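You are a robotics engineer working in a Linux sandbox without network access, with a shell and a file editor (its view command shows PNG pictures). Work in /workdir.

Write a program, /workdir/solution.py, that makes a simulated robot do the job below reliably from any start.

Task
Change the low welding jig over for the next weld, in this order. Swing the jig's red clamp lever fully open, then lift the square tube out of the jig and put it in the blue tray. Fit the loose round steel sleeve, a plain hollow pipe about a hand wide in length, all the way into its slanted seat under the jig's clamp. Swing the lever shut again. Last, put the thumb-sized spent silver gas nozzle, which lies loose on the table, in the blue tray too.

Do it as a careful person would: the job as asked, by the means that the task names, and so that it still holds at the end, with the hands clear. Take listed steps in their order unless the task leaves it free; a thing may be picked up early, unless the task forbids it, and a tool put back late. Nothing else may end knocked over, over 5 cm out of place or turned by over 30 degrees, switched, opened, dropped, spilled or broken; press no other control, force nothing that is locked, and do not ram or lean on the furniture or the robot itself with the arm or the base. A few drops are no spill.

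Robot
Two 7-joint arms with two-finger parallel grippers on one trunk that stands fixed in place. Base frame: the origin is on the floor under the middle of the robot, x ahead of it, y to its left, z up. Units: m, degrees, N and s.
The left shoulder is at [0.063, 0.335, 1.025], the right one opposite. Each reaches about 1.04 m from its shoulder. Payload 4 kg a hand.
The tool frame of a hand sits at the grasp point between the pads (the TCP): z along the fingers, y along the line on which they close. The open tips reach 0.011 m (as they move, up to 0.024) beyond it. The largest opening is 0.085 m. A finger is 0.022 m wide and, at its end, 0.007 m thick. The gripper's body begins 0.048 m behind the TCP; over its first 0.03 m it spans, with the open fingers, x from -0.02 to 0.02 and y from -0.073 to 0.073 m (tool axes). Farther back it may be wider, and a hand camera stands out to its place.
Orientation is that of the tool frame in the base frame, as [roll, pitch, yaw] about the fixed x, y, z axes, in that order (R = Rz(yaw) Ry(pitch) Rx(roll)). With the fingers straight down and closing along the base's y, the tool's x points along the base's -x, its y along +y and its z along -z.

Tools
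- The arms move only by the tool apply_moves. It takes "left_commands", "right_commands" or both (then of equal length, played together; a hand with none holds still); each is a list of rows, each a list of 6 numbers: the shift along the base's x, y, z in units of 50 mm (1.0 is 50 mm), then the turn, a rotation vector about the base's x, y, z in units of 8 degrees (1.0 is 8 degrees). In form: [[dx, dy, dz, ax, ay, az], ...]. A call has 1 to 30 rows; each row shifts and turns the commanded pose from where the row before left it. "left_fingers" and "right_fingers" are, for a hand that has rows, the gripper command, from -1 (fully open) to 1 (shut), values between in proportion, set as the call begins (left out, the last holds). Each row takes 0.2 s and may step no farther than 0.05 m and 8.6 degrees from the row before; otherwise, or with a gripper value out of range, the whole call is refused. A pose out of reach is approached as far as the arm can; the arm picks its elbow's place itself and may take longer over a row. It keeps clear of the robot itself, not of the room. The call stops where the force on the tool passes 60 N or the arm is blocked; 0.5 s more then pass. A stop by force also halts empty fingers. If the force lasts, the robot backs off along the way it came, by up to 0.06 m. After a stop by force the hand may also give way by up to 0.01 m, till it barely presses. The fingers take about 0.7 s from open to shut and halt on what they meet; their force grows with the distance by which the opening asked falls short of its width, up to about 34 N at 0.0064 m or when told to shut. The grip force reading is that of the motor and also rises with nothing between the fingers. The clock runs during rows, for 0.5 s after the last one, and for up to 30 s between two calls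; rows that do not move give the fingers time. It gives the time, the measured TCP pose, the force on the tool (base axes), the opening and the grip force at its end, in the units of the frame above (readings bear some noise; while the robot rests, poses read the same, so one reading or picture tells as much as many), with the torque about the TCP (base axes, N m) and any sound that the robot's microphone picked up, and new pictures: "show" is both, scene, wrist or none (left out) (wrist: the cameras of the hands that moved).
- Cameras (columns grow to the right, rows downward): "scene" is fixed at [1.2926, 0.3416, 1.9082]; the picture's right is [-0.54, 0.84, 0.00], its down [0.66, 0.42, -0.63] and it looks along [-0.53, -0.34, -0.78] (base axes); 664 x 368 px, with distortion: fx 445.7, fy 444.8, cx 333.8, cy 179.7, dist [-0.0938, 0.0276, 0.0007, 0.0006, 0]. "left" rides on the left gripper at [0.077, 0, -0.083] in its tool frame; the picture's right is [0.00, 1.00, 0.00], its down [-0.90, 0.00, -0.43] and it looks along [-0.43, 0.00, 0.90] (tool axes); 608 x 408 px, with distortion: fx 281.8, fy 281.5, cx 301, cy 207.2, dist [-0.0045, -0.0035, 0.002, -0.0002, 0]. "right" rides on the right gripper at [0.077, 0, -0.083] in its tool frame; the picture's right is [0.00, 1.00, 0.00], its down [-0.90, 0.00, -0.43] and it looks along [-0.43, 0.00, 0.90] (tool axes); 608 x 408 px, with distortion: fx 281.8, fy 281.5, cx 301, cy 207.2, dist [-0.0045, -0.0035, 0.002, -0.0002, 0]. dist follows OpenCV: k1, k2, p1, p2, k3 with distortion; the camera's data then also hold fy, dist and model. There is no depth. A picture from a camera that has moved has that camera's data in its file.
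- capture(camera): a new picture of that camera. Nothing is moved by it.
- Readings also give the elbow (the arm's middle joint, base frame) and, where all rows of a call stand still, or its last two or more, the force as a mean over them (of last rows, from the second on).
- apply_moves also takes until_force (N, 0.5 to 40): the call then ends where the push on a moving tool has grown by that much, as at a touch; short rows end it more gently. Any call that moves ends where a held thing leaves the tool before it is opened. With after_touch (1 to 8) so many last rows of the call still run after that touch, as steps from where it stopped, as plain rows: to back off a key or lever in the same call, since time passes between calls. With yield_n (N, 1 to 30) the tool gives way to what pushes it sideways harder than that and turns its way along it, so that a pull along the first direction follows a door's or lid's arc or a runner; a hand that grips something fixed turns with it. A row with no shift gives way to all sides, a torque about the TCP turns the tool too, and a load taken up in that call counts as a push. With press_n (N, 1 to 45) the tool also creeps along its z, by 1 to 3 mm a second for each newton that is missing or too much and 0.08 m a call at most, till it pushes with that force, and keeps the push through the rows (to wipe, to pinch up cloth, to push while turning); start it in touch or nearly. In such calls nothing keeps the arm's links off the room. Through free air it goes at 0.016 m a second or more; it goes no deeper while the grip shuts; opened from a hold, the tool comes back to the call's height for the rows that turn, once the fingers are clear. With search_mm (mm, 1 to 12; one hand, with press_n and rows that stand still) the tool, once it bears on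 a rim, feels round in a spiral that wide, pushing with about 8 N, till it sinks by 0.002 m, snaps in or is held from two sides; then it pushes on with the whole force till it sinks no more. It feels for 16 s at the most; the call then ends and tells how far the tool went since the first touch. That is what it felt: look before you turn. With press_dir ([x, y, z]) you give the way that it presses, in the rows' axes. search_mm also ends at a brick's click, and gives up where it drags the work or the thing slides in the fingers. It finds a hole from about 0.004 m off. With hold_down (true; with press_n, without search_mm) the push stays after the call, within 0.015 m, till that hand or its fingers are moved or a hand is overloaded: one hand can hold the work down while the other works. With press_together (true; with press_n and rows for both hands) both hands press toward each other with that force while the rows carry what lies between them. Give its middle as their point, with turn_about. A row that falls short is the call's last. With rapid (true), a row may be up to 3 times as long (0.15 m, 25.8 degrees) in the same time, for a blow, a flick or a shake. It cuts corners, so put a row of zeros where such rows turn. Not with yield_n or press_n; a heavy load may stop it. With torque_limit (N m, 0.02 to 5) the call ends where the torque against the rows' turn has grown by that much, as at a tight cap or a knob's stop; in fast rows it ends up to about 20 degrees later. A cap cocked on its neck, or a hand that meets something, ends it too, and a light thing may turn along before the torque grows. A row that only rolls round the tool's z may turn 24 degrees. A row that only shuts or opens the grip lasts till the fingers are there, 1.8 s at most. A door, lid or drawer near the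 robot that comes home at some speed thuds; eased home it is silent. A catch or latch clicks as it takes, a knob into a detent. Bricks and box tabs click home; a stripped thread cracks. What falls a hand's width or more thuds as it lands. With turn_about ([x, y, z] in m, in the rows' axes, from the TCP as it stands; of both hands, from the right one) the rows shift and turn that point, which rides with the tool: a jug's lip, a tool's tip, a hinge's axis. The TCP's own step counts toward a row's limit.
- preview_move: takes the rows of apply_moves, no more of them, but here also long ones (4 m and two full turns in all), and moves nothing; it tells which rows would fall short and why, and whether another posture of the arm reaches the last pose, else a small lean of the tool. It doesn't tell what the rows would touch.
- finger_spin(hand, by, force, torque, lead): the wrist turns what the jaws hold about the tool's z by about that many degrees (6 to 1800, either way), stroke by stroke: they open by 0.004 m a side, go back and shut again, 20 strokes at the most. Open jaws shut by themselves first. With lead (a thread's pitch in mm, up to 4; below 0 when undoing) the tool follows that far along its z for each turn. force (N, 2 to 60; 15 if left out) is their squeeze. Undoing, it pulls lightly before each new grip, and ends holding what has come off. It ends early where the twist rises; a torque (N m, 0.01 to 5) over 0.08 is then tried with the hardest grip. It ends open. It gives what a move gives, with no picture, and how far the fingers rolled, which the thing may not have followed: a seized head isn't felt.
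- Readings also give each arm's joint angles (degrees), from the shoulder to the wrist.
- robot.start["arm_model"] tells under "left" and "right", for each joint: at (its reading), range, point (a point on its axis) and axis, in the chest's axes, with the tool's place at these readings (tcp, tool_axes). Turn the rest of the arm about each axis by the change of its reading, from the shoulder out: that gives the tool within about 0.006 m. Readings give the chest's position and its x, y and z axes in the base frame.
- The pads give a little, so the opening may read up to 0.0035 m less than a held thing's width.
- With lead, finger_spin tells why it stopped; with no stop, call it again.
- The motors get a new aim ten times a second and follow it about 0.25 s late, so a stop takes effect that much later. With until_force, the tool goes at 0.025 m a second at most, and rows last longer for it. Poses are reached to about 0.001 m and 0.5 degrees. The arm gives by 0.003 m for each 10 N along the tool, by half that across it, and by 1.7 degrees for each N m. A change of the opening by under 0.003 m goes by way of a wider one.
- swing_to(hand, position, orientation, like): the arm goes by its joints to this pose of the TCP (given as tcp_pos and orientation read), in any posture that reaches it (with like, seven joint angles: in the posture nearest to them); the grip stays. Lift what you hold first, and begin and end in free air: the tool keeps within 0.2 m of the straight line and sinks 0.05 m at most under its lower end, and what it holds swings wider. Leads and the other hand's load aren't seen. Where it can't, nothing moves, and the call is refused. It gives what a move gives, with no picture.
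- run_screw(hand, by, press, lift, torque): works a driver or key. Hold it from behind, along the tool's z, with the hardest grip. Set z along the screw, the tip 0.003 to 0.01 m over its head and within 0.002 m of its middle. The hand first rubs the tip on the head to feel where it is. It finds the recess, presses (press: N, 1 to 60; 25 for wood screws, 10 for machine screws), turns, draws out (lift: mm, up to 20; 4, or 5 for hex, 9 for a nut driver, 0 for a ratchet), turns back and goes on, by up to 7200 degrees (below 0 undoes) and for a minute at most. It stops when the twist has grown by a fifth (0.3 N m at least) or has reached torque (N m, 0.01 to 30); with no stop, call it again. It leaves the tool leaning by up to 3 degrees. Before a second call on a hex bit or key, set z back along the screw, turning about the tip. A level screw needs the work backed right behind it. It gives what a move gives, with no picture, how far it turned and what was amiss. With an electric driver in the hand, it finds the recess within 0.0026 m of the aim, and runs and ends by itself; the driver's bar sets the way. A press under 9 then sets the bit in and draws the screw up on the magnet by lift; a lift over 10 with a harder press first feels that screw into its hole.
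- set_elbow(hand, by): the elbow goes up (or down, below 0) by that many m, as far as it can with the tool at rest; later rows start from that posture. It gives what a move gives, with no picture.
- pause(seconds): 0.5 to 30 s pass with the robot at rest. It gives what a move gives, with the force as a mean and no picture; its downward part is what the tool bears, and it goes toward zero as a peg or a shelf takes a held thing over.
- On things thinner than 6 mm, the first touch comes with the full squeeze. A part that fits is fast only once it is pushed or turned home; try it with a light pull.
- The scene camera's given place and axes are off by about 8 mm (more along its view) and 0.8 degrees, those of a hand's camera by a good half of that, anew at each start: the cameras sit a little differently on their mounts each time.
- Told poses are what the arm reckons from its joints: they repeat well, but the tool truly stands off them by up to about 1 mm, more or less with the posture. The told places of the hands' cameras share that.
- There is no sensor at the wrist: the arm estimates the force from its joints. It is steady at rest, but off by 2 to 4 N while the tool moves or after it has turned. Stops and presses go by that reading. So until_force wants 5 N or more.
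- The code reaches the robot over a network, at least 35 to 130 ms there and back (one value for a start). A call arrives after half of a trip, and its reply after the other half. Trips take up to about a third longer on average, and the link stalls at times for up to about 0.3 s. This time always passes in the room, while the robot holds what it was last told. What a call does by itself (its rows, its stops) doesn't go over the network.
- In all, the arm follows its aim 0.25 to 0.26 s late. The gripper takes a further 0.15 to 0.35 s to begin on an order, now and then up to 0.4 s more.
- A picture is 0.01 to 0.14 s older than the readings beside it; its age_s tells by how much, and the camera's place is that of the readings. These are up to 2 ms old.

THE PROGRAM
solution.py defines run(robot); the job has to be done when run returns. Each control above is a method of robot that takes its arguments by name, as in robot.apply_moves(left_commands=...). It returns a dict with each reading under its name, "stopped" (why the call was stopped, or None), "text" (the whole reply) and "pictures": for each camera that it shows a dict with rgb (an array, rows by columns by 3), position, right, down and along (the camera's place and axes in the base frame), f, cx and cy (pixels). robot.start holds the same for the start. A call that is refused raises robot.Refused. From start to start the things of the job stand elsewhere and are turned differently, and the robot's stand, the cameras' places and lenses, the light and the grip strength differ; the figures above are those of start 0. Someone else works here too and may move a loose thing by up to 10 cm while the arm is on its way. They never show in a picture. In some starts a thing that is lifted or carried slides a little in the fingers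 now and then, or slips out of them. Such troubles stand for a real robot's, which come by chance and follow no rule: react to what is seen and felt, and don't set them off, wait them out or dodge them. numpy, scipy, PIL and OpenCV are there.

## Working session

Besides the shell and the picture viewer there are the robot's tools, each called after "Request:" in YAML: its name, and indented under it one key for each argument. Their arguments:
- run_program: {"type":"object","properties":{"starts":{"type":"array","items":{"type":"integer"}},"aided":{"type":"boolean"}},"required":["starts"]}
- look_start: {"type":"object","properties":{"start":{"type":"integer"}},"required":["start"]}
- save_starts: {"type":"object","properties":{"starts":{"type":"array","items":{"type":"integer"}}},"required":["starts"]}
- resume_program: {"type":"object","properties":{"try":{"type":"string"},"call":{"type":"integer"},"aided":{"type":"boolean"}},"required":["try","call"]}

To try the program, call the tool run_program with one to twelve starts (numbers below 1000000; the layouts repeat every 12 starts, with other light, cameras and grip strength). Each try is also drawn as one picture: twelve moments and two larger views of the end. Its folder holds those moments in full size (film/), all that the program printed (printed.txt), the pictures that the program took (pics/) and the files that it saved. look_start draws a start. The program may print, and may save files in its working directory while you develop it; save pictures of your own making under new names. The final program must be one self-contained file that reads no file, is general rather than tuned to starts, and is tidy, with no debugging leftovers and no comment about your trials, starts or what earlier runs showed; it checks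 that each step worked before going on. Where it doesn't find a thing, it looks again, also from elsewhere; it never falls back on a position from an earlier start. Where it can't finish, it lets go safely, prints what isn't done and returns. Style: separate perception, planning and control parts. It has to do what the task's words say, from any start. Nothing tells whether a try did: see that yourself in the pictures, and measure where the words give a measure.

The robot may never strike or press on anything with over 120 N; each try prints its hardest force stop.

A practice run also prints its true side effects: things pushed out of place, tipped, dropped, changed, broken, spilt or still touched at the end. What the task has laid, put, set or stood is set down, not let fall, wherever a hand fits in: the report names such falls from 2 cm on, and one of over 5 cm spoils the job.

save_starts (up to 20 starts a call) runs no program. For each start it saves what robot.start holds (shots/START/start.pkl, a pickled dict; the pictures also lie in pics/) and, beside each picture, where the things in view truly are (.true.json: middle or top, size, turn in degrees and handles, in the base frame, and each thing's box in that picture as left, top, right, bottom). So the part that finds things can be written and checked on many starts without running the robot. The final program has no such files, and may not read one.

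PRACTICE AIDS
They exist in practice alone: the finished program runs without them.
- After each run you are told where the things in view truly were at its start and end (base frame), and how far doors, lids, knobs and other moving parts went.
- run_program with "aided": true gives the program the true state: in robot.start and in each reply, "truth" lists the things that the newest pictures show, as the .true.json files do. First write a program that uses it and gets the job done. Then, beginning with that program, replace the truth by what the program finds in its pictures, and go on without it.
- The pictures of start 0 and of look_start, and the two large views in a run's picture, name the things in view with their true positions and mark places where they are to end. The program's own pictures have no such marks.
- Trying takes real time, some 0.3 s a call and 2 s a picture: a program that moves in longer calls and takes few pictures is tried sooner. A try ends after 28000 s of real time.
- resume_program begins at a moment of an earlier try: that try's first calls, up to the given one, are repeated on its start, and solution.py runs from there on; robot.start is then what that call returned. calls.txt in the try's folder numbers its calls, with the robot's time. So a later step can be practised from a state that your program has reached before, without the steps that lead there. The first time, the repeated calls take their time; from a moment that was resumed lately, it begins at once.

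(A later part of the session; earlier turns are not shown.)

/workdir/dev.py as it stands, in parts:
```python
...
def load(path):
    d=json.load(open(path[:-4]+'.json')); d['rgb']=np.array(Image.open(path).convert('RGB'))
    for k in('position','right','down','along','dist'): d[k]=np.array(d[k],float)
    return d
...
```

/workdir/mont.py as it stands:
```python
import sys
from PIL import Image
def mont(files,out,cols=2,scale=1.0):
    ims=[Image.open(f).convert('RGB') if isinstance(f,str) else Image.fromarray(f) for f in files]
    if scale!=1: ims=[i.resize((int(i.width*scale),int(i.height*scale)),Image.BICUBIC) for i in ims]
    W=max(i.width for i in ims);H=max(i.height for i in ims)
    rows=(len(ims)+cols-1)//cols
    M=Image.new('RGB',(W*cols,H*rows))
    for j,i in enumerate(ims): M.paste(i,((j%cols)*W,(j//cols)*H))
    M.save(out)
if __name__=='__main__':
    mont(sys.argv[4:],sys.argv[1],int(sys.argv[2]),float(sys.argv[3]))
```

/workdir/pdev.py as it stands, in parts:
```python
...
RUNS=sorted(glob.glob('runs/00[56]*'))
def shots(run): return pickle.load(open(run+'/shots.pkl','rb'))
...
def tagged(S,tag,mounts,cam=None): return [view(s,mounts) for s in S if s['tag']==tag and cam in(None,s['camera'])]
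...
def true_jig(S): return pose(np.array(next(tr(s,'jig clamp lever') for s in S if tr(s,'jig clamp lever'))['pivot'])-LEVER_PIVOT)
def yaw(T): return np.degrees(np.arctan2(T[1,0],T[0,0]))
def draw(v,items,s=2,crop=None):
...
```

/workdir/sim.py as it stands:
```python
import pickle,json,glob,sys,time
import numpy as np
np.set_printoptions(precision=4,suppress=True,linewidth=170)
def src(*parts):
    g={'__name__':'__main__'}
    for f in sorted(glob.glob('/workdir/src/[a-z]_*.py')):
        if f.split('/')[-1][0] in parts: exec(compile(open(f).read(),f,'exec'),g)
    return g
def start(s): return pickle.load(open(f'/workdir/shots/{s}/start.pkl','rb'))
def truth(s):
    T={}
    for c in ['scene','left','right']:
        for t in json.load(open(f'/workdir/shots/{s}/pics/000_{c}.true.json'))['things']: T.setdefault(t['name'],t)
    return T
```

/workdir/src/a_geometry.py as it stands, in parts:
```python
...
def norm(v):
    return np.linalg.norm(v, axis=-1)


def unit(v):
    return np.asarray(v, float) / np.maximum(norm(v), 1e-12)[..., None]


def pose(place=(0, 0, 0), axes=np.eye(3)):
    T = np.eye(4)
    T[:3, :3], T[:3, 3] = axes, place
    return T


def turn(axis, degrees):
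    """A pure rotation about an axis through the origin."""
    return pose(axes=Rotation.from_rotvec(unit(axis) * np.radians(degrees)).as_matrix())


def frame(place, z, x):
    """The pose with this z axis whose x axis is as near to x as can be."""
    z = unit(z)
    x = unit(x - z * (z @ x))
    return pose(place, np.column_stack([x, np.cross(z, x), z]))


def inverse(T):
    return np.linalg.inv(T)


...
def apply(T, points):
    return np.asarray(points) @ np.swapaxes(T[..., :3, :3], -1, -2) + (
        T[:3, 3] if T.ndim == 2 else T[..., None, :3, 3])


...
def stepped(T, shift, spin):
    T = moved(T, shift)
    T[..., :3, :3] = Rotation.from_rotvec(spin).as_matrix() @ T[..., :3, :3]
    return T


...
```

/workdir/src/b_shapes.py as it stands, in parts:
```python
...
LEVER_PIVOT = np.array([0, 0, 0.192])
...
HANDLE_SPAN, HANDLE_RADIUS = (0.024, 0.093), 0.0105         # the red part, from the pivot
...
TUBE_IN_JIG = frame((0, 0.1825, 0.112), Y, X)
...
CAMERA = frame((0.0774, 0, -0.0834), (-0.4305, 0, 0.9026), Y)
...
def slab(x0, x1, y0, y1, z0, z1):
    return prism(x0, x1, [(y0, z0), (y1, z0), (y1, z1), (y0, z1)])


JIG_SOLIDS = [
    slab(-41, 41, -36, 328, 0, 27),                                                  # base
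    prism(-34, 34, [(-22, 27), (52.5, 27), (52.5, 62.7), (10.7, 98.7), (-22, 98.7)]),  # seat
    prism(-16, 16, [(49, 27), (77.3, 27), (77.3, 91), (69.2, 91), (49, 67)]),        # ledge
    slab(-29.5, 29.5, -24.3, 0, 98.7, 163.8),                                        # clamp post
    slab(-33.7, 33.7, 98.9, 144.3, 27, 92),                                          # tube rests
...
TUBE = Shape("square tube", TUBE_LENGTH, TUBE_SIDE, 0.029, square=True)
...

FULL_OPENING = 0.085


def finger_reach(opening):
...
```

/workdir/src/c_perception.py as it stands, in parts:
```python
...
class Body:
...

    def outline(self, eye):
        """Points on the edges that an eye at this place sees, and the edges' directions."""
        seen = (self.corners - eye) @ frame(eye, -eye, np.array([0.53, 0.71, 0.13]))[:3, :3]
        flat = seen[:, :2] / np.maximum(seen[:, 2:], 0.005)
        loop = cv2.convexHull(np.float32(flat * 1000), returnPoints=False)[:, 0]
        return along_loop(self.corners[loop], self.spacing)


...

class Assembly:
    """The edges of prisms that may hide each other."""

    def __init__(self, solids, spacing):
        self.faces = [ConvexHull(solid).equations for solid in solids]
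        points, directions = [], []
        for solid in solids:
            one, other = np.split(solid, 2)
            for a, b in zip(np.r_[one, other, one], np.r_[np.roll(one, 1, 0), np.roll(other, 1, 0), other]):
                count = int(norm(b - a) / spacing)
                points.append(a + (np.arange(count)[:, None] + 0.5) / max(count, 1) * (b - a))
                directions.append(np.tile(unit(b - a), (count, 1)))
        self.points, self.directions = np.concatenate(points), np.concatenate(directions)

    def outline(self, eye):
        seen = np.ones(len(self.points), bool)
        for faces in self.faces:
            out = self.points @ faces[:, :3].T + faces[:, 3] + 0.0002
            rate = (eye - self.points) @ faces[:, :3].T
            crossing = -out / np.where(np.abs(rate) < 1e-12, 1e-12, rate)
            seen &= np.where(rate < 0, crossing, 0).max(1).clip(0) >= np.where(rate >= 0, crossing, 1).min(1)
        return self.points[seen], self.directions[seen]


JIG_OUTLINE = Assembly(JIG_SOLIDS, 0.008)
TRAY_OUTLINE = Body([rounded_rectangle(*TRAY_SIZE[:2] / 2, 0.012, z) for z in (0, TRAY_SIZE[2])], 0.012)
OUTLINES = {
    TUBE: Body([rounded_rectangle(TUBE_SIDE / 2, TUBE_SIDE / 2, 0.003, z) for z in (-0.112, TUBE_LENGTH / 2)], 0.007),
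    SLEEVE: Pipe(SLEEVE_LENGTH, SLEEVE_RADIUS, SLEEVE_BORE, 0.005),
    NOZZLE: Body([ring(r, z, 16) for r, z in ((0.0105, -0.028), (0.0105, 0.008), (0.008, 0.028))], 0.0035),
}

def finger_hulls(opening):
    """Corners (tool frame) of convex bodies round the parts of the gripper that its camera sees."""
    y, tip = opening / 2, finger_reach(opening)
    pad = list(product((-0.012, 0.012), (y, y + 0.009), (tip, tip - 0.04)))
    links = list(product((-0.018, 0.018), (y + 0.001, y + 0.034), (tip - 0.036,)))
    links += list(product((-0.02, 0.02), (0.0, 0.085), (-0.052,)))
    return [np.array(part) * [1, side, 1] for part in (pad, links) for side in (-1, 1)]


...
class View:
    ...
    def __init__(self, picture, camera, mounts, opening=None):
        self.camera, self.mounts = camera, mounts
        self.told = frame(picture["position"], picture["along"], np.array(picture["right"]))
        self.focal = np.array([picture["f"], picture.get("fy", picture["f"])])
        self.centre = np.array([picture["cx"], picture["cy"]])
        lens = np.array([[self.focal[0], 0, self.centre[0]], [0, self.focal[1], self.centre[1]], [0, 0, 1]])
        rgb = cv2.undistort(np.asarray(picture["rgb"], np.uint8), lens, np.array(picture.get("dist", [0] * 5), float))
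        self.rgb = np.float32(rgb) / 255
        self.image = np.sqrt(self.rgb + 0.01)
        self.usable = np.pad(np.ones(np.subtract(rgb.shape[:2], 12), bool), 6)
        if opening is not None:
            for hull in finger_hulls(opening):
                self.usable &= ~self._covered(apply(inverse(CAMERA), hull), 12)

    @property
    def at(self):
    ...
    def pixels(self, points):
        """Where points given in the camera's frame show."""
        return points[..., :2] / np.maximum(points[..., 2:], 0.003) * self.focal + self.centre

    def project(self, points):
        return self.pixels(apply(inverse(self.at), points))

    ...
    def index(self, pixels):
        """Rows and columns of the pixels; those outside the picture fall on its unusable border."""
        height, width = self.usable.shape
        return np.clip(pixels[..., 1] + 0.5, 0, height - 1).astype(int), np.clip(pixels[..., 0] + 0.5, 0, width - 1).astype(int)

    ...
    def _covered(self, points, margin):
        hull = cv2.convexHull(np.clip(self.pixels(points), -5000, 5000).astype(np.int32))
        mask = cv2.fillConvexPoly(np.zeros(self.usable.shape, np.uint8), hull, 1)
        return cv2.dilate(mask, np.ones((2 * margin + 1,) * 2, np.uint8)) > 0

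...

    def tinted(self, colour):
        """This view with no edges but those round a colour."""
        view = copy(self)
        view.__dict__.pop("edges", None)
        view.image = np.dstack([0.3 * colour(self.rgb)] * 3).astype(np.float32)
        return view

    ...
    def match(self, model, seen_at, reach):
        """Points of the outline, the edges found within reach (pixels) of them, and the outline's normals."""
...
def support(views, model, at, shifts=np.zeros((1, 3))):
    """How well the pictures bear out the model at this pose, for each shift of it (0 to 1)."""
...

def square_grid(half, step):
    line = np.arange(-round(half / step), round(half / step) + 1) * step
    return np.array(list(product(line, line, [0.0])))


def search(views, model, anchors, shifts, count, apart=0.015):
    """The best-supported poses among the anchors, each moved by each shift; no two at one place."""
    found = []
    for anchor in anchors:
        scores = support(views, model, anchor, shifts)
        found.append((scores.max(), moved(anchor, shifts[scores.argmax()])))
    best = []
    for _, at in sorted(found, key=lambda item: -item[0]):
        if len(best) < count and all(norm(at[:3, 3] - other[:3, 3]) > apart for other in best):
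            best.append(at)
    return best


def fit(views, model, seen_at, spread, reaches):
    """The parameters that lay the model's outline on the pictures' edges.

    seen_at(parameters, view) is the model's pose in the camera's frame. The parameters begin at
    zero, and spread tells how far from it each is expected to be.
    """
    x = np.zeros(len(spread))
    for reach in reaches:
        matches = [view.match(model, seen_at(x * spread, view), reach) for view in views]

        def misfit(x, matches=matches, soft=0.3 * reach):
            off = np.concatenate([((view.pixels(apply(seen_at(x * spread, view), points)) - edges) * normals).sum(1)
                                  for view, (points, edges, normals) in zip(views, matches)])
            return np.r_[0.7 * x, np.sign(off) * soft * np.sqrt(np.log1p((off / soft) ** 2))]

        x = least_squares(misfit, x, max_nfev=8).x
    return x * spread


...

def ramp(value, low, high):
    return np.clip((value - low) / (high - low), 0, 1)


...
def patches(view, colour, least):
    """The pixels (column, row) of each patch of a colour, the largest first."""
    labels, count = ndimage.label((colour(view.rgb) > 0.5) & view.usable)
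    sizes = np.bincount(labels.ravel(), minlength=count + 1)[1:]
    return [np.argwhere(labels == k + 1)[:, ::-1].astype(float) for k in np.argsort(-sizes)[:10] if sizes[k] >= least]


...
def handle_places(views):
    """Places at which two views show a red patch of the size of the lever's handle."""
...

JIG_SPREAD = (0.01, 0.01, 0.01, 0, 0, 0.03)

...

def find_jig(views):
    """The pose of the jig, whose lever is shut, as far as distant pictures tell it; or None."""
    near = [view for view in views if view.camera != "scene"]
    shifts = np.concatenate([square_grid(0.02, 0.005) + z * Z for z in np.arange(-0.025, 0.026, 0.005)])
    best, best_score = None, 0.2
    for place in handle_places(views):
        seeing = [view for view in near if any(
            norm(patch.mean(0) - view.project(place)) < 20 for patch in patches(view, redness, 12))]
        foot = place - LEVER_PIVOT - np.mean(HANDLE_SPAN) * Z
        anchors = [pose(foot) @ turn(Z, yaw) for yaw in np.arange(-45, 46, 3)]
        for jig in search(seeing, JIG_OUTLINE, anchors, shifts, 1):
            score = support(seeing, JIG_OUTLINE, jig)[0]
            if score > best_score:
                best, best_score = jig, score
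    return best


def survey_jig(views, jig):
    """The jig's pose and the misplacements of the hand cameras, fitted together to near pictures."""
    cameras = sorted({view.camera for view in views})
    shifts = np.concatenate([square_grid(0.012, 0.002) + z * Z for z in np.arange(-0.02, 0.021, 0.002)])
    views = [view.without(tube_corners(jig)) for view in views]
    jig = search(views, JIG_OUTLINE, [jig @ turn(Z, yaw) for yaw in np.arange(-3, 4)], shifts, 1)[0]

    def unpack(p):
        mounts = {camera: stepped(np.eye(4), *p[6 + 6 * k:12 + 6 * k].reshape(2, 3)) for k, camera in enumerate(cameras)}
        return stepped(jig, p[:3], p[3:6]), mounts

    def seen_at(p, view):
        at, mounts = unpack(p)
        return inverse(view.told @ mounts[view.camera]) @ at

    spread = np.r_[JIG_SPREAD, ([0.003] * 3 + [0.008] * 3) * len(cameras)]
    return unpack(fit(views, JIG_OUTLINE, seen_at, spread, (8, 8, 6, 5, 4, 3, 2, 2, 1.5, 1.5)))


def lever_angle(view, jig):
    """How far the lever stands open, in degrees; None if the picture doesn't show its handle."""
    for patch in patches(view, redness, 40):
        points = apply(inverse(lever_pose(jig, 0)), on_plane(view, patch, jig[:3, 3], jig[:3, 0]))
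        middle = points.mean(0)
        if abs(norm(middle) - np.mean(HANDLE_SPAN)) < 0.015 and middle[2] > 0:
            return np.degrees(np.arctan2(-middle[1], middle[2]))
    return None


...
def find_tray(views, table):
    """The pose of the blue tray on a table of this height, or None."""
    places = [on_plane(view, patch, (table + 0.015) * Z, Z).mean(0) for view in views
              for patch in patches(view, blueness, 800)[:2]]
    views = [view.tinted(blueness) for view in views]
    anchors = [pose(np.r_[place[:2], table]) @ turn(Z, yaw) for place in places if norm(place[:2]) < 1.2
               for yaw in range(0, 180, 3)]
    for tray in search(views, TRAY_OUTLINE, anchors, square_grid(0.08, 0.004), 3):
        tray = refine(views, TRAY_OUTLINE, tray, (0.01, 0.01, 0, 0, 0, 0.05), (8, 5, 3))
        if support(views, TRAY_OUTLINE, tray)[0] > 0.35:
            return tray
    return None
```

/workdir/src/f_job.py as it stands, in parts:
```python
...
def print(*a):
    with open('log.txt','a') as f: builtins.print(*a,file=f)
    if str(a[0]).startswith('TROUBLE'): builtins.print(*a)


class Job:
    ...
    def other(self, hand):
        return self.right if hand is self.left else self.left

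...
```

View /workdir/viz/m.png

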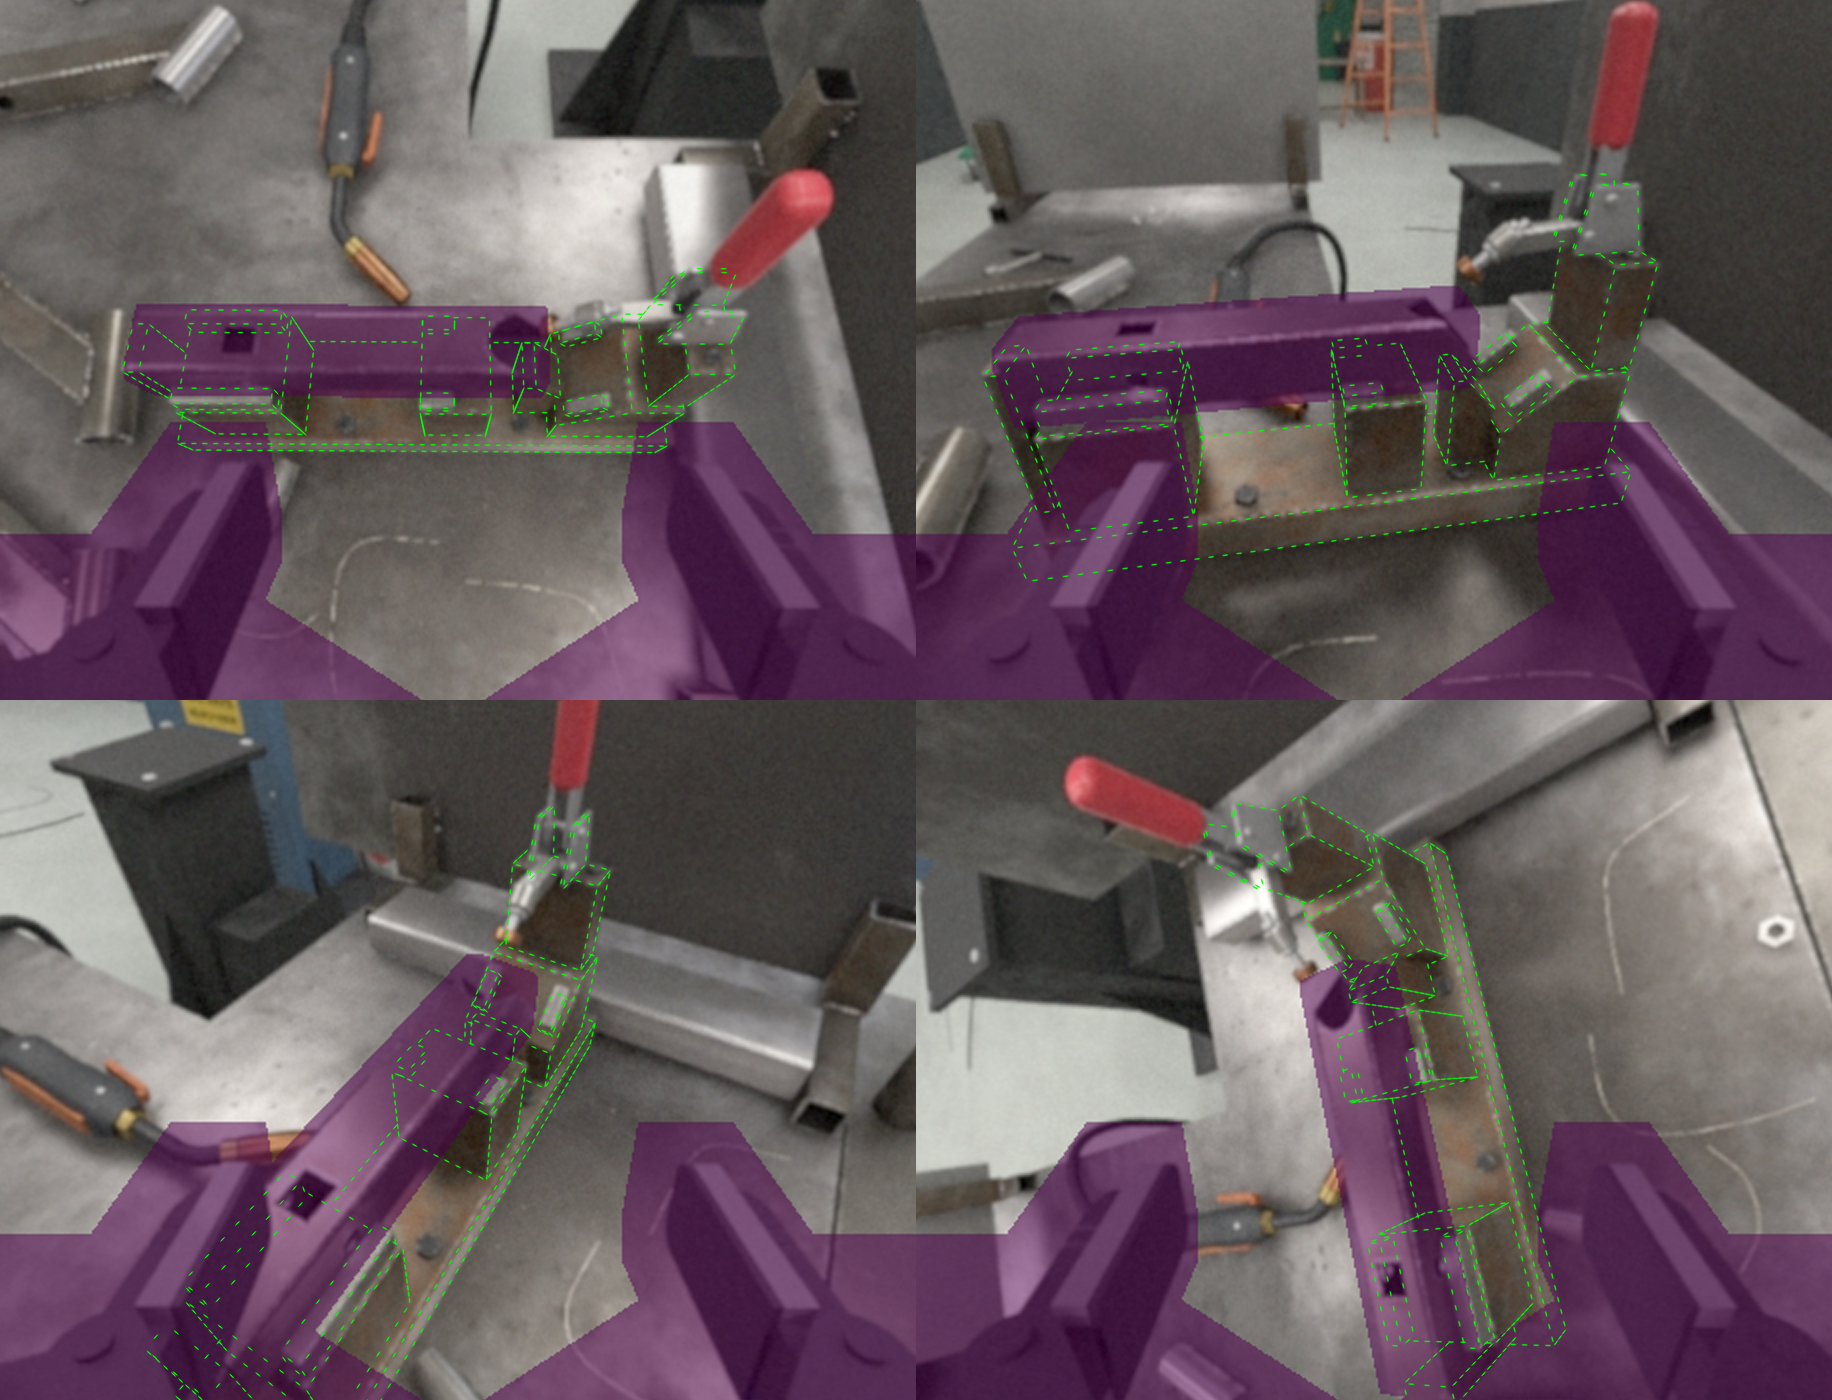

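```bash
cd /workdir; python3 - <<'E'
s=open('src/c_perception.py').read()
s=s.replace('''    """The edges of prisms that may hide each other."""

    def __init__(self, solids, spacing):
        self.faces = [ConvexHull(solid).equations for solid in solids]''','''    """The edges of prisms that may hide each other, or be hidden by further convex bodies."""

    def __init__(self, solids, spacing, covers=()):
        self.faces = [ConvexHull(solid).equations for solid in (*solids, *covers)]''')
s=s.replace("JIG_OUTLINE = Assembly(JIG_SOLIDS, 0.008)\n","")
s=s.replace('''

def finger_hulls''','''JIG_OUTLINE = Assembly(JIG_SOLIDS, 0.008)
LOADED_JIG_OUTLINE = Assembly(JIG_SOLIDS, 0.008, [apply(TUBE_IN_JIG, OUTLINES[TUBE].corners)])
PADS_OUTLINE = Assembly(OPEN_PADS, 0.0015)


def finger_hulls''')
s=s.replace('''        self.usable = np.pad(np.ones(np.subtract(rgb.shape[:2], 12), bool), 6)
        if opening is not None:
            for hull in finger_hulls(opening):
                self.usable &= ~self._covered(apply(inverse(CAMERA), hull), 12)
''','''        self.usable = self.inside = np.pad(np.ones(np.subtract(rgb.shape[:2], 12), bool), 6)
        self.opening = opening

    def past_fingers(self):
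''').replace('''        self.opening = opening

    def past_fingers(self):
''','''        if opening is not None:
            for hull in finger_hulls(opening):
                in_camera = apply(inverse(CAMERA @ mounts.get(camera, np.eye(4))), hull)
                self.usable = self.usable & ~self._covered(in_camera, 3 if camera in mounts else 12)
''')
s=s.replace('''    def tinted(self''','''    def with_fingers(self):
        view = copy(self)
        view.usable = self.inside
        return view

    def tinted(self''')
old=s[s.index("def fit(views"):s.index("def ramp(")]
new='''def fit(sights, spread, reaches):
    """The parameters that lay outlines on the pictures' edges.

    Each sight is a view, a model and a function of the parameters and the view that gives the model's
    pose in the camera's frame. The parameters begin at zero; spread is how far from it they may well be.
    """
    x = np.zeros(len(spread))
    for reach in reaches:
        matches = [view.match(model, seen_at(x * spread, view), reach) for view, model, seen_at in sights]

        def misfit(x, matches=matches, soft=0.3 * reach):
            off = np.concatenate([((view.pixels(apply(seen_at(x * spread, view), points)) - edges) * normals).sum(1)
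                                  for (view, _, seen_at), (points, edges, normals) in zip(sights, matches)])
            return np.r_[0.7 * x, np.sign(off) * soft * np.sqrt(np.log1p((off / soft) ** 2))]

        x = least_squares(misfit, x, max_nfev=8).x
    return x * spread


def refine(views, model, at, spread, reaches=(4, 3, 2, 2)):
    """The pose fitted to the pictures; spread is that of its shift and its turn, in the base's axes."""
    def seen_at(p, view):
        return inverse(view.at) @ stepped(at, p[:3], p[3:])

    change = fit([(view, model, seen_at) for view in views], np.array(spread), reaches)
    return stepped(at, change[:3], change[3:])


'''
s=s.replace(old,new)
open('src/c_perception.py','w').write(s)
s=open('src/b_shapes.py').read()
s=s.replace('''FULL_OPENING = 0.085
''','''FULL_OPENING = 0.085
OPEN_PADS = [slab(-11, 11, 42.5 * s, 49.5 * s, -20, 11) for s in (-1, 1)]
''')
open('src/b_shapes.py','w').write(s)
E
cat > t3.py <<'E'
from pdev import *
CAL=pickle.load(open('cal.pkl','rb')); M={}
ims=[]
for run in RUNS:
    if run not in CAL: continue
    S=shots(run); J=true_jig(S); m={}
    sights=[]
    def sa(p,v): return inverse(v.told@stepped(CAL[run][1]['left'],p[:3],p[3:]))@J
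    sights=[(v,LOADED_JIG_OUTLINE,sa) for v in tagged(S,'jig',m,'left')]+[(v,JIG_OUTLINE,sa) for t in('seat','seated side','nozzle') for v in tagged(S,t,m,'left')]
    p=fit(sights,np.array([.005]*3+[.01]*3),(4,3,2,2,1.5))
    M[run]=stepped(CAL[run][1]['left'],p[:3],p[3:]); print(run,np.round(M[run][:3,3]*1000,1),np.round(p*1000,1))
    v=tagged(S,'jig',{'left':M[run]},'left')[0]
    if len(ims)<4: ims.append(draw(v,[(PADS_OUTLINE,v.told@inverse(CAMERA))],3)[660:1224,250:1574])
pickle.dump(M,open('mounts.pkl','wb'))
mont(ims,'viz/m.png',1,0.8)
E
python3 t3.py
```

```text
runs/005_start1 [-2.5 -2.6 -2.9] [-2.  -0.9  0.2 -2.4  3.1  2.8]
runs/005_start2 [ 1.8  1.5 -4.9] [-2.6  1.4  0.8  2.   5.8  3.8]
runs/005_start3 [ 2.  -2.8  5. ] [-1.4  0.7  1.2  0.6  0.4 -0.2]
runs/005_start5 [5.1 0.1 6.2] [ 1.   0.6  0.3 -1.6 -2.8 -0.7]
runs/005_start6 [-3.5 -1.5 -1.4] [-2.   0.2  1.9  3.5  0.8  0.5]
runs/005_start7 [-0.7 -0.2 -1.2] [ 0.1  0.8  1.2  0.7 -0.5 -2. ]
runs/006_start10 [-7.   2.9 -4.9] [-1.7  0.9  1.3  0.7  4.3  2.9]
runs/006_start11 [ 1.9 -0.7  6.6] [-0.9  0.8  2.1  1.1  1.1  0.4]
runs/006_start12 [5.6 2.6 2.5] [ 0.9  1.7  0.2  0.4  0.1 -1. ]
runs/006_start13 [-1.9 -3.5 -3.1] [-0.4  1.   1.5  1.2  1.1  1.5]
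runs/006_start14 [0.5 2.8 9.6] [0.1 1.6 0.9 2.1 0.3 0.1]
runs/006_start15 [ 2.6 -1.3 -6. ] [-2.8 -0.   1.   0.7  5.6  5.8]
runs/006_start16 [-1.1 -1.3 -0.4] [ 1.2  1.1  0.8  1.3 -0.8 -2.1]
runs/006_start6 [-4.1 -0.9 -3.1] [-1.6  0.   0.8  3.8 -0.8 -1.2]
runs/006_start9 [-1.3 -4.9  4. ] [-0.2  1.6  0.6  2.8 -1.2  0. ]
```

View /workdir/viz/m.png

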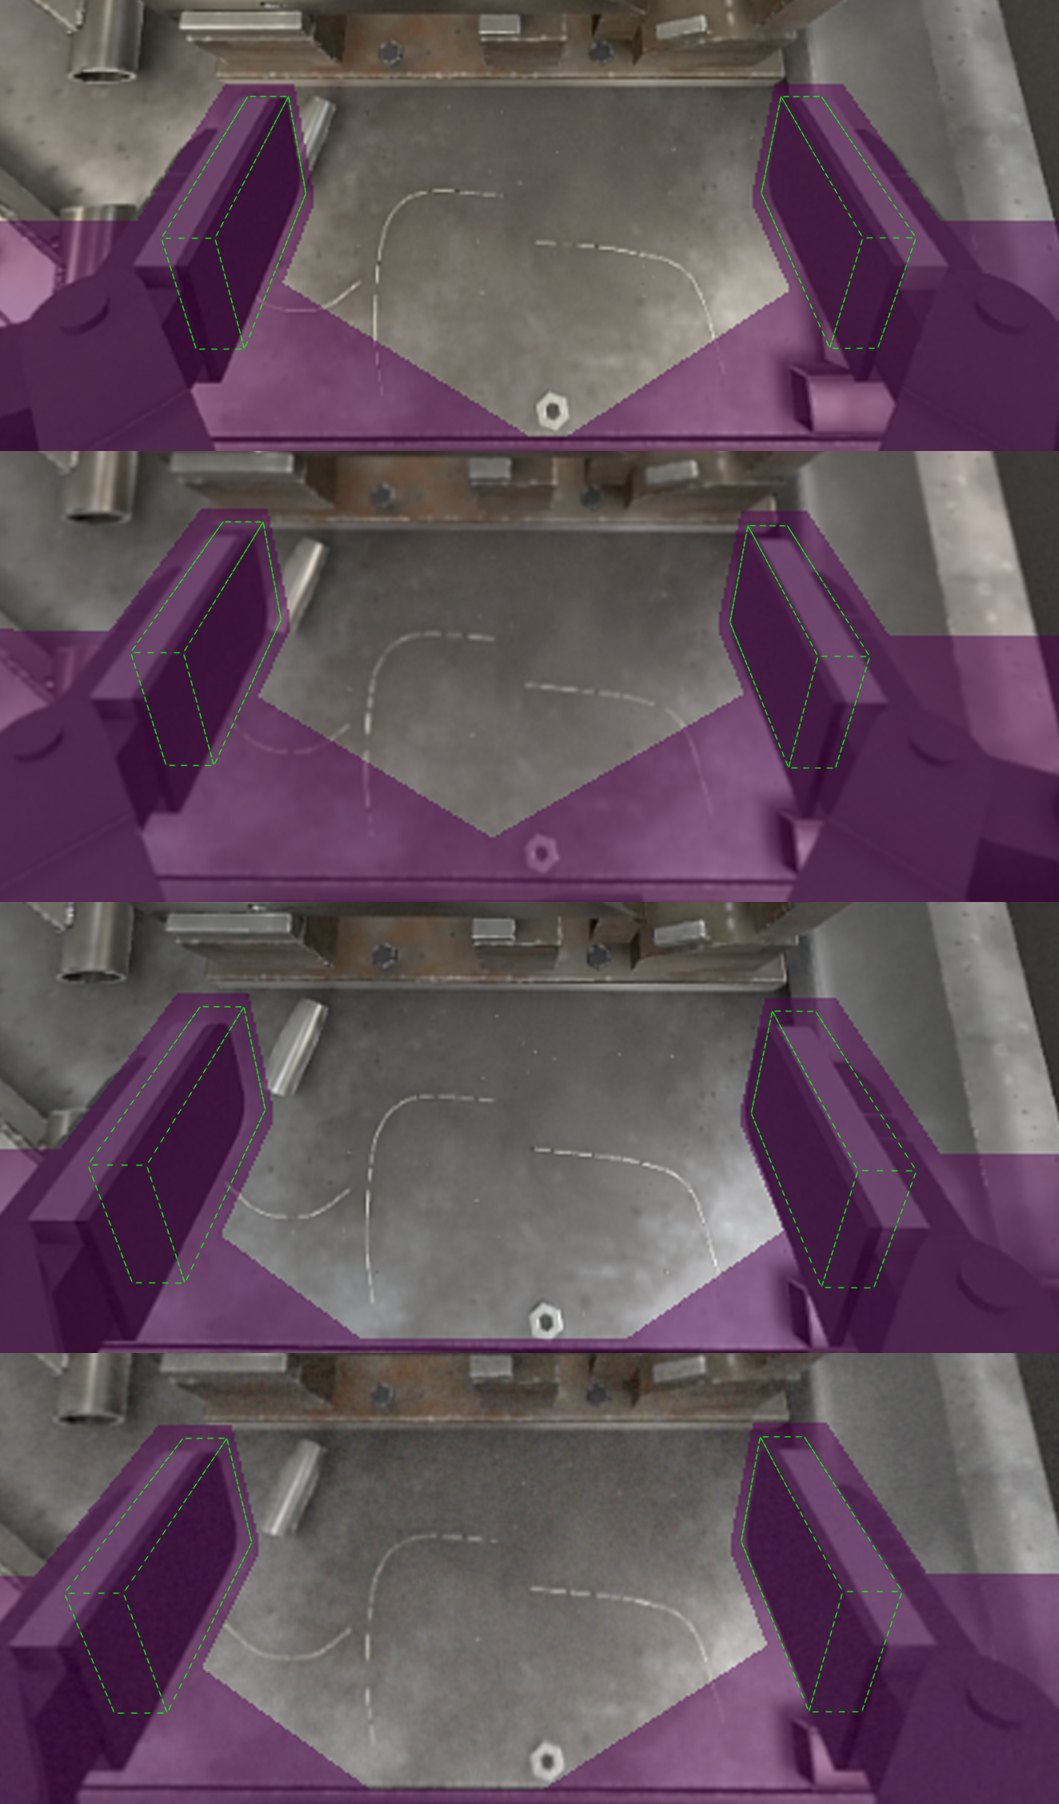

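```bash
cd /workdir; cat > t4.py <<'E'
from pdev import *
M=pickle.load(open('mounts.pkl','rb'))
class L:
    def __init__(s,a,b,n): a=np.array(a)/1000;b=np.array(b)/1000; s.p=np.linspace(a,b,n); s.d=np.tile(unit(b-a),(n,1))
    def outline(s,eye): return s.p,s.d
lines={'top in':((11,42.5,-23),(11,42.5,2),Y),'top out':((11,49.8,-24),(11,49.8,-14),Y),'rear':((11,44,-26.5),(11,48.5,-26.5),Z),'bot in':((-11,42.5,-23),(-11,42.5,2),Y),'tip':((-5,42.5,10),(5,42.5,10),Z)}
R={}
for run,m in M.items():
    S=shots(run); V=[v.with_fingers() for v in tagged(S,'jig',{'left':m},'left')]
    for name,(a,b,ax) in lines.items():
        for sd in(-1,1):
            f=np.array([1,sd,1]); mod=L(a*f,b*f,8)
            p=fit([(v,mod,lambda p,v:inverse(CAMERA@m)@pose(p[0]*ax*f)) for v in V],np.array([0.003]),(5,3,2))
            R.setdefault((name,sd),[]).append(p[0]*1000)
for k,v in R.items(): print(k,round(np.median(v),2),np.round(v,1))
E
python3 t4.py
```

```text
('top in', -1) 0.83 [ 1.6  1.4  0.  -0.2  0.7  0.6  0.8  0.8  1.6  1.   1.1  0.   0.7  1.5  1.5]
('top in', 1) 0.42 [ 1.8  0.5 -0.5  0.2  0.6  1.2 -0.3  0.7  0.2 -0.3  0.8  0.   0.4  0.2  0.8]
('top out', -1) 0.42 [ 1.3  0.9  0.   1.5  0.3  0.2  0.4  0.3  1.2  0.4  0.6 -0.3  0.2  1.2  1. ]
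('top out', 1) -0.15 [ 1.5 -1.5  1.3 -0.2  0.3 -0.8 -0.6 -1.3 -0.1 -0.8 -1.3  1.7 -0.   0.  -1.2]
('rear', -1) -0.51 [-1.3 -1.2 -0.9 -0.7  0.7 -0.2 -1.6  0.1 -0.1 -1.6  0.1  0.3 -0.2 -0.5 -1. ]
('rear', 1) -0.59 [-1.4 -1.3 -1.1 -0.8  0.9  0.  -1.6  0.   0.2 -1.6  0.   0.4 -0.2 -0.6 -1.1]
('bot in', -1) 1.07 [ 1.4  1.6 -0.6  1.7  0.9  0.9  1.1  1.1  1.6  1.1  1.3  0.1  0.8  0.6  0.3]
('bot in', 1) 0.0 [ 1.5 -0.8 -2.   0.2  0.8 -0.1  0.  -0.6  0.3 -0.1 -0.6  0.   0.5  0.4 -0.6]
('tip', -1) -2.62 [ 0.3 -3.4  2.2 -2.6 -0.2 -2.7 -3.2  0.1 -1.7 -2.9 -2.9  1.8 -2.1 -3.4 -3.3]
('tip', 1) 0.36 [ 0.3  2.2  4.6  0.1  1.  -0.9 -0.2  0.8  1.1 -0.1  0.5  0.  -2.   0.4  1.5]
```

```bash
cd /workdir; python3 - <<'E'
s=open('src/c_perception.py').read()
old=s[s.index("class Assembly:"):s.index("    def outline(self, eye):\n        seen = np.ones")]
new='''class Lines:
    """Straight edges, given by their ends, that convex bodies may hide."""

    def __init__(self, ends, spacing, covers=()):
        self.faces = [ConvexHull(corners).equations for corners in covers]
        points, directions = [], []
        for a, b in ends:
            count = int(norm(b - a) / spacing)
            points.append(a + (np.arange(count)[:, None] + 0.5) / max(count, 1) * (b - a))
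            directions.append(np.tile(unit(b - a), (count, 1)))
        self.points, self.directions = np.concatenate(points), np.concatenate(directions)

'''
s=s.replace(old,new)
s=s.replace('''TRAY_OUTLINE =''','''def prism_edges(solids):
    for solid in solids:
        one, other = np.split(solid, 2)
        yield from zip(np.r_[one, other, one], np.r_[np.roll(one, 1, 0), np.roll(other, 1, 0), other])


TRAY_OUTLINE =''')
old=s[s.index("JIG_OUTLINE = Assembly"):s.index("\n\ndef finger_hulls")]
new='''JIG_OUTLINE = Lines(prism_edges(JIG_SOLIDS), 0.008, JIG_SOLIDS)
LOADED_JIG_OUTLINE = Lines(prism_edges(JIG_SOLIDS), 0.008, JIG_SOLIDS + [apply(TUBE_IN_JIG, OUTLINES[TUBE].corners)])
PADS_OUTLINE = Lines(np.r_[OPEN_PAD_EDGES, OPEN_PAD_EDGES * [1, -1, 1]], 0.0012)
'''
s=s.replace(old,new)
s=s.replace('''    links += list(product((-0.02, 0.02), (0.0, 0.085), (-0.052,)))''','''    links += list(product((-0.018, 0.02), (0.02, 0.085), (-0.052,)))''')
s=s.replace("(y, y + 0.009), (tip, tip - 0.04)","(y, y + 0.01), (tip, tip - 0.04)")
old=s[s.index("JIG_SPREAD ="):s.index("def lever_angle")]
new='''def find_jig(views):
    """The pose of the loaded jig, as far as distant pictures tell it; or None."""
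    near = [view for view in views if view.camera != "scene"]
    shifts = cube_grid(0.02, 0.025, 0.005)
    best, best_score = None, 0.16
    for place in handle_places(views):
        seeing = [view for view in near if any(
            norm(patch.mean(0) - view.project(place)) < 20 for patch in patches(view, redness, 12))]
        foot = place - LEVER_PIVOT - np.mean(HANDLE_SPAN) * Z
        anchors = [pose(foot) @ turn(Z, yaw) for yaw in np.arange(-45, 46, 3)]
        for jig in search(seeing, LOADED_JIG_OUTLINE, anchors, shifts, 1):
            score = support(seeing, LOADED_JIG_OUTLINE, jig)[0]
            if score > best_score:
                best, best_score = jig, score
    return best


def survey_jig(views, jig):
    """The loaded jig's pose and the hand cameras' misplacements, fitted together to near pictures.

    The open fingers show in them too, which ties each camera to its tool.
    """
    cameras = sorted({view.camera for view in views})
    anchors = [jig @ turn(Z, yaw) for yaw in np.arange(-3, 4)]
    jig = search(views, LOADED_JIG_OUTLINE, anchors, cube_grid(0.015, 0.021, 0.003), 1)[0]

    def mount(p, camera):
        return stepped(np.eye(4), *p.reshape(-1, 2, 3)[1 + cameras.index(camera)])

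    def jig_seen(p, view):
        return inverse(view.told @ mount(p, view.camera)) @ stepped(jig, p[:3], p[3:6])

    def pads_seen(p, view):
        return inverse(CAMERA @ mount(p, view.camera))

    sights = [(view, LOADED_JIG_OUTLINE, jig_seen) for view in views]
    spread = np.r_[0.01, 0.01, 0.01, 0, 0, 0.03, ([0.004] * 3 + [0.008] * 3) * len(cameras)]
    p = fit(sights, spread, (8, 6, 4, 3))
    sights += [(view.with_fingers(), PADS_OUTLINE, pads_seen) for view in views]
    p = fit(sights, spread, (6, 5, 4, 3, 2, 1.5), p)
    return stepped(jig, p[:3], p[3:6]), {camera: mount(p, camera) for camera in cameras}


'''
s=s.replace(old,new)
s=s.replace("def fit(sights, spread, reaches):","def fit(sights, spread, reaches, start=0.0):").replace("    x = np.zeros(len(spread))\n","    x = start / np.maximum(spread, 1e-9)\n")
s=s.replace("The parameters begin at zero; spread is how far from it they may well be.","spread is how far from zero each parameter may well be.")
old=s[s.index("def square_grid"):s.index("def search(")]
new='''def cube_grid(across, up, step):
    """Shifts that go this far to all sides and this far up and down."""
    flat, high = (np.arange(-round(half / step), round(half / step) + 1) * step for half in (across, up))
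    return np.array(list(product(flat, flat, high)))


'''
s=s.replace(old,new).replace("square_grid(0.08, 0.004)","cube_grid(0.08, 0, 0.004)")
open('src/c_perception.py','w').write(s)
s=open('src/b_shapes.py').read()
s=s.replace('''OPEN_PADS = [slab(-11, 11, 42.5 * s, 49.5 * s, -20, 11) for s in (-1, 1)]
''','''OPEN_PAD_EDGES = np.array([[(11, 43.1, -24), (11, 43.1, 2)], [(11, 50, -25), (11, 50, -13)],
                           [(11, 44, -27), (11, 49, -27)], [(-11, 43, -24), (-11, 43, 2)]]) / 1000
''')
open('src/b_shapes.py','w').write(s)
E
cat > t1.py <<'E'
from pdev import *
CAL={}
for run in RUNS:
    S=shots(run); m={}; J=true_jig(S); t=time.time()
    V=tagged(S,'lookout',m)
    j=find_jig(V); t1=time.time()
    if j is None: print(run,'NOT FOUND',handle_places(V)); continue
    sc=support(V[:1],LOADED_JIG_OUTLINE,j)[0]
    W=tagged(S,'jig',m); j2,mm=survey_jig(W,j); m.update(mm); t2=time.time()
    CAL[run]=(j2,mm)
    wrong=max(support(W,LOADED_JIG_OUTLINE,j2,cube_grid(0.03,0,0.01)[[0,3,6,21,27,42,45,48]]))
    la=[[lever_angle(v,j2) for v in tagged(S,t,m)] for t in('lever before','lever after','seated side')]
    print(run[5:],np.round((j-J)[:3,3]*1000),round(yaw(j)),round(sc,2),'|',np.round((j2-J)[:3,3]*1000,1),round(yaw(j2),2),np.round([support(W,LOADED_JIG_OUTLINE,j2)[0],wrong],2),np.round(mm['left'][:3,3]*1000,1),np.round(mm['right'][:3,3]*1000,1),[[a and round(float(a),1) for a in l] for l in la],np.round([t1-t,t2-t1]))
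pickle.dump(CAL,open('cal.pkl','wb'))
E
python3 t1.py 2>&1 | sed 's/np.float64//g'
```

```text
005_start1 [-2. -2. -6.] 0 0.28 | [-0.  -1.3 -1.1] -0.04 [0.4 0.2] [-2.9  0.  -3.1] [-0.4  2.1  7.5] [[-1.0, 52.8], [52.6, -0.6], [54.0]] [4. 5.]
005_start2 [-3.  7. -2.] 0 0.24 | [ 0.2 -0.8 -0. ] 0.07 [0.39 0.19] [ 3.5  0.9 -5. ] [ 1.8 -4.   4.8] [[-1.4, 53.7], [53.3, -0.9], [54.2]] [6. 4.]
005_start3 [ 1. -2.  1.] 0 0.27 | [-0.5 -1.8 -0.1] 0.05 [0.38 0.19] [ 4.9 -3.3  5. ] [-3.4 -4.4 -2.5] [[-1.5, 53.0], [53.1, -1.3], [54.6]] [2. 4.]
005_start5 [3. 6. 7.] 0 0.24 | [ 0.7 -0.4  1.3] -0.03 [0.39 0.18] [ 4.6 -2.3  7.9] [-6.4 -4.2 -4.3] [[-2.6, 53.4], [53.7, -2.5], [53.6]] [4. 5.]
005_start6 [-7.  1.  3.] 0 0.24 | [-1.7 -1.3 -1.2] -0.07 [0.39 0.19] [-4.  -1.  -2.2] [ 0.5 -1.7  0.4] [[-1.0], [52.6], [53.9]] [5. 5.]
005_start7 [ 3. -5.  8.] 0 0.22 | [-0.  -0.5  0.6] -0.03 [0.39 0.19] [-0.  -1.4 -0.4] [-8.2  2.1  1.5] [[-4.2, 49.4], [50.1, -4.2], [54.4]] [4. 5.]
006_start10 [-2.  3.  3.] 0 0.27 | [ 0.2 -0.1 -0.5] 0.03 [0.38 0.19] [-6.5  2.2 -4.3] [ 0.6 -0.3 -7.2] [[-0.4, 53.7], [53.6, -0.8], [53.4]] [2. 4.]
006_start11 [ 1. -0. -9.] 0 0.22 | [-0.2 -1.3  0.2] -0.01 [0.38 0.18] [ 2.9 -2.   7.1] [-3.8  0.  -4.8] [[-0.6, 53.9], [54.6, -1.2], [54.7]] [2. 4.]
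006_start12 [ 6. -1. 13.] 0 0.25 | [3.7 3.2 2.8] 0.04 [0.29 0.18] [ 7.  -4.3  3.6] [ 4.   6.7 -3.3] [[11.0, 64.8], [64.6, 11.7], [54.7]] [3. 4.]
006_start13 [  8.  -1. -15.] 0 0.28 | [-0.2 -0.1  0.9] 0.08 [0.39 0.2 ] [-1.2 -4.3 -2.6] [-7.4 -1.9 -0.9] [[-2.0, 51.0], [51.0, -2.2], [54.6]] [1. 4.]
006_start14 [-3.  8.  7.] 0 0.27 | [ 1.  -1.1 -0.2] 0.12 [0.39 0.19] [ 1.7  1.9 10.1] [ -7.3  -4.2 -16. ] [[-2.4, 52.9], [52.6, -2.7], [54.1]] [3. 5.]
006_start15 [ 1.  3. -2.] 0 0.24 | [ 0.2 -0.5 -0.9] 0.1 [0.39 0.2 ] [ 6.  -4.3 -6.1] [-2.1  0.9  7.2] [[-0.3, 53.2], [53.4, -0.3], [54.4]] [2. 5.]
006_start16 [-6. -1.  4.] 0 0.25 | [0.5 0.7 1.3] 0.11 [0.39 0.19] [-0.9 -2.1  0.9] [ -0.6 -10.8  -9.4] [[-1.4, 52.3], [52.3, -1.8], [54.8]] [4. 5.]
006_start6 [-7. -3.  3.] 0 0.24 | [-2.1 -1.5 -0.9] -0.02 [0.39 0.19] [-3.9 -1.  -2.3] [ 0.4 -0.6 -1.4] [[-1.4, 52.4], [52.4, -1.2], [54.4]] [5. 4.]
006_start8 [ 5. -6. -5.] 0 0.26 | [ 0.4 -1.3  0.5] 0.05 [0.38 0.18] [-1.7  1.6  2.5] [-2.6 -5.8 -6.5] [[-1.3, 52.8], [52.6, -1.2], [55.2]] [3. 4.]
006_start9 [-4. -3.  6.] 0 0.24 | [-0.3 -1.5  0.5] 0.04 [0.37 0.18] [-1.2 -4.5  5.5] [2.1 2.2 9.9] [[-1.3, 53.2], [52.9, -1.0], [53.5]] [2. 4.]
```

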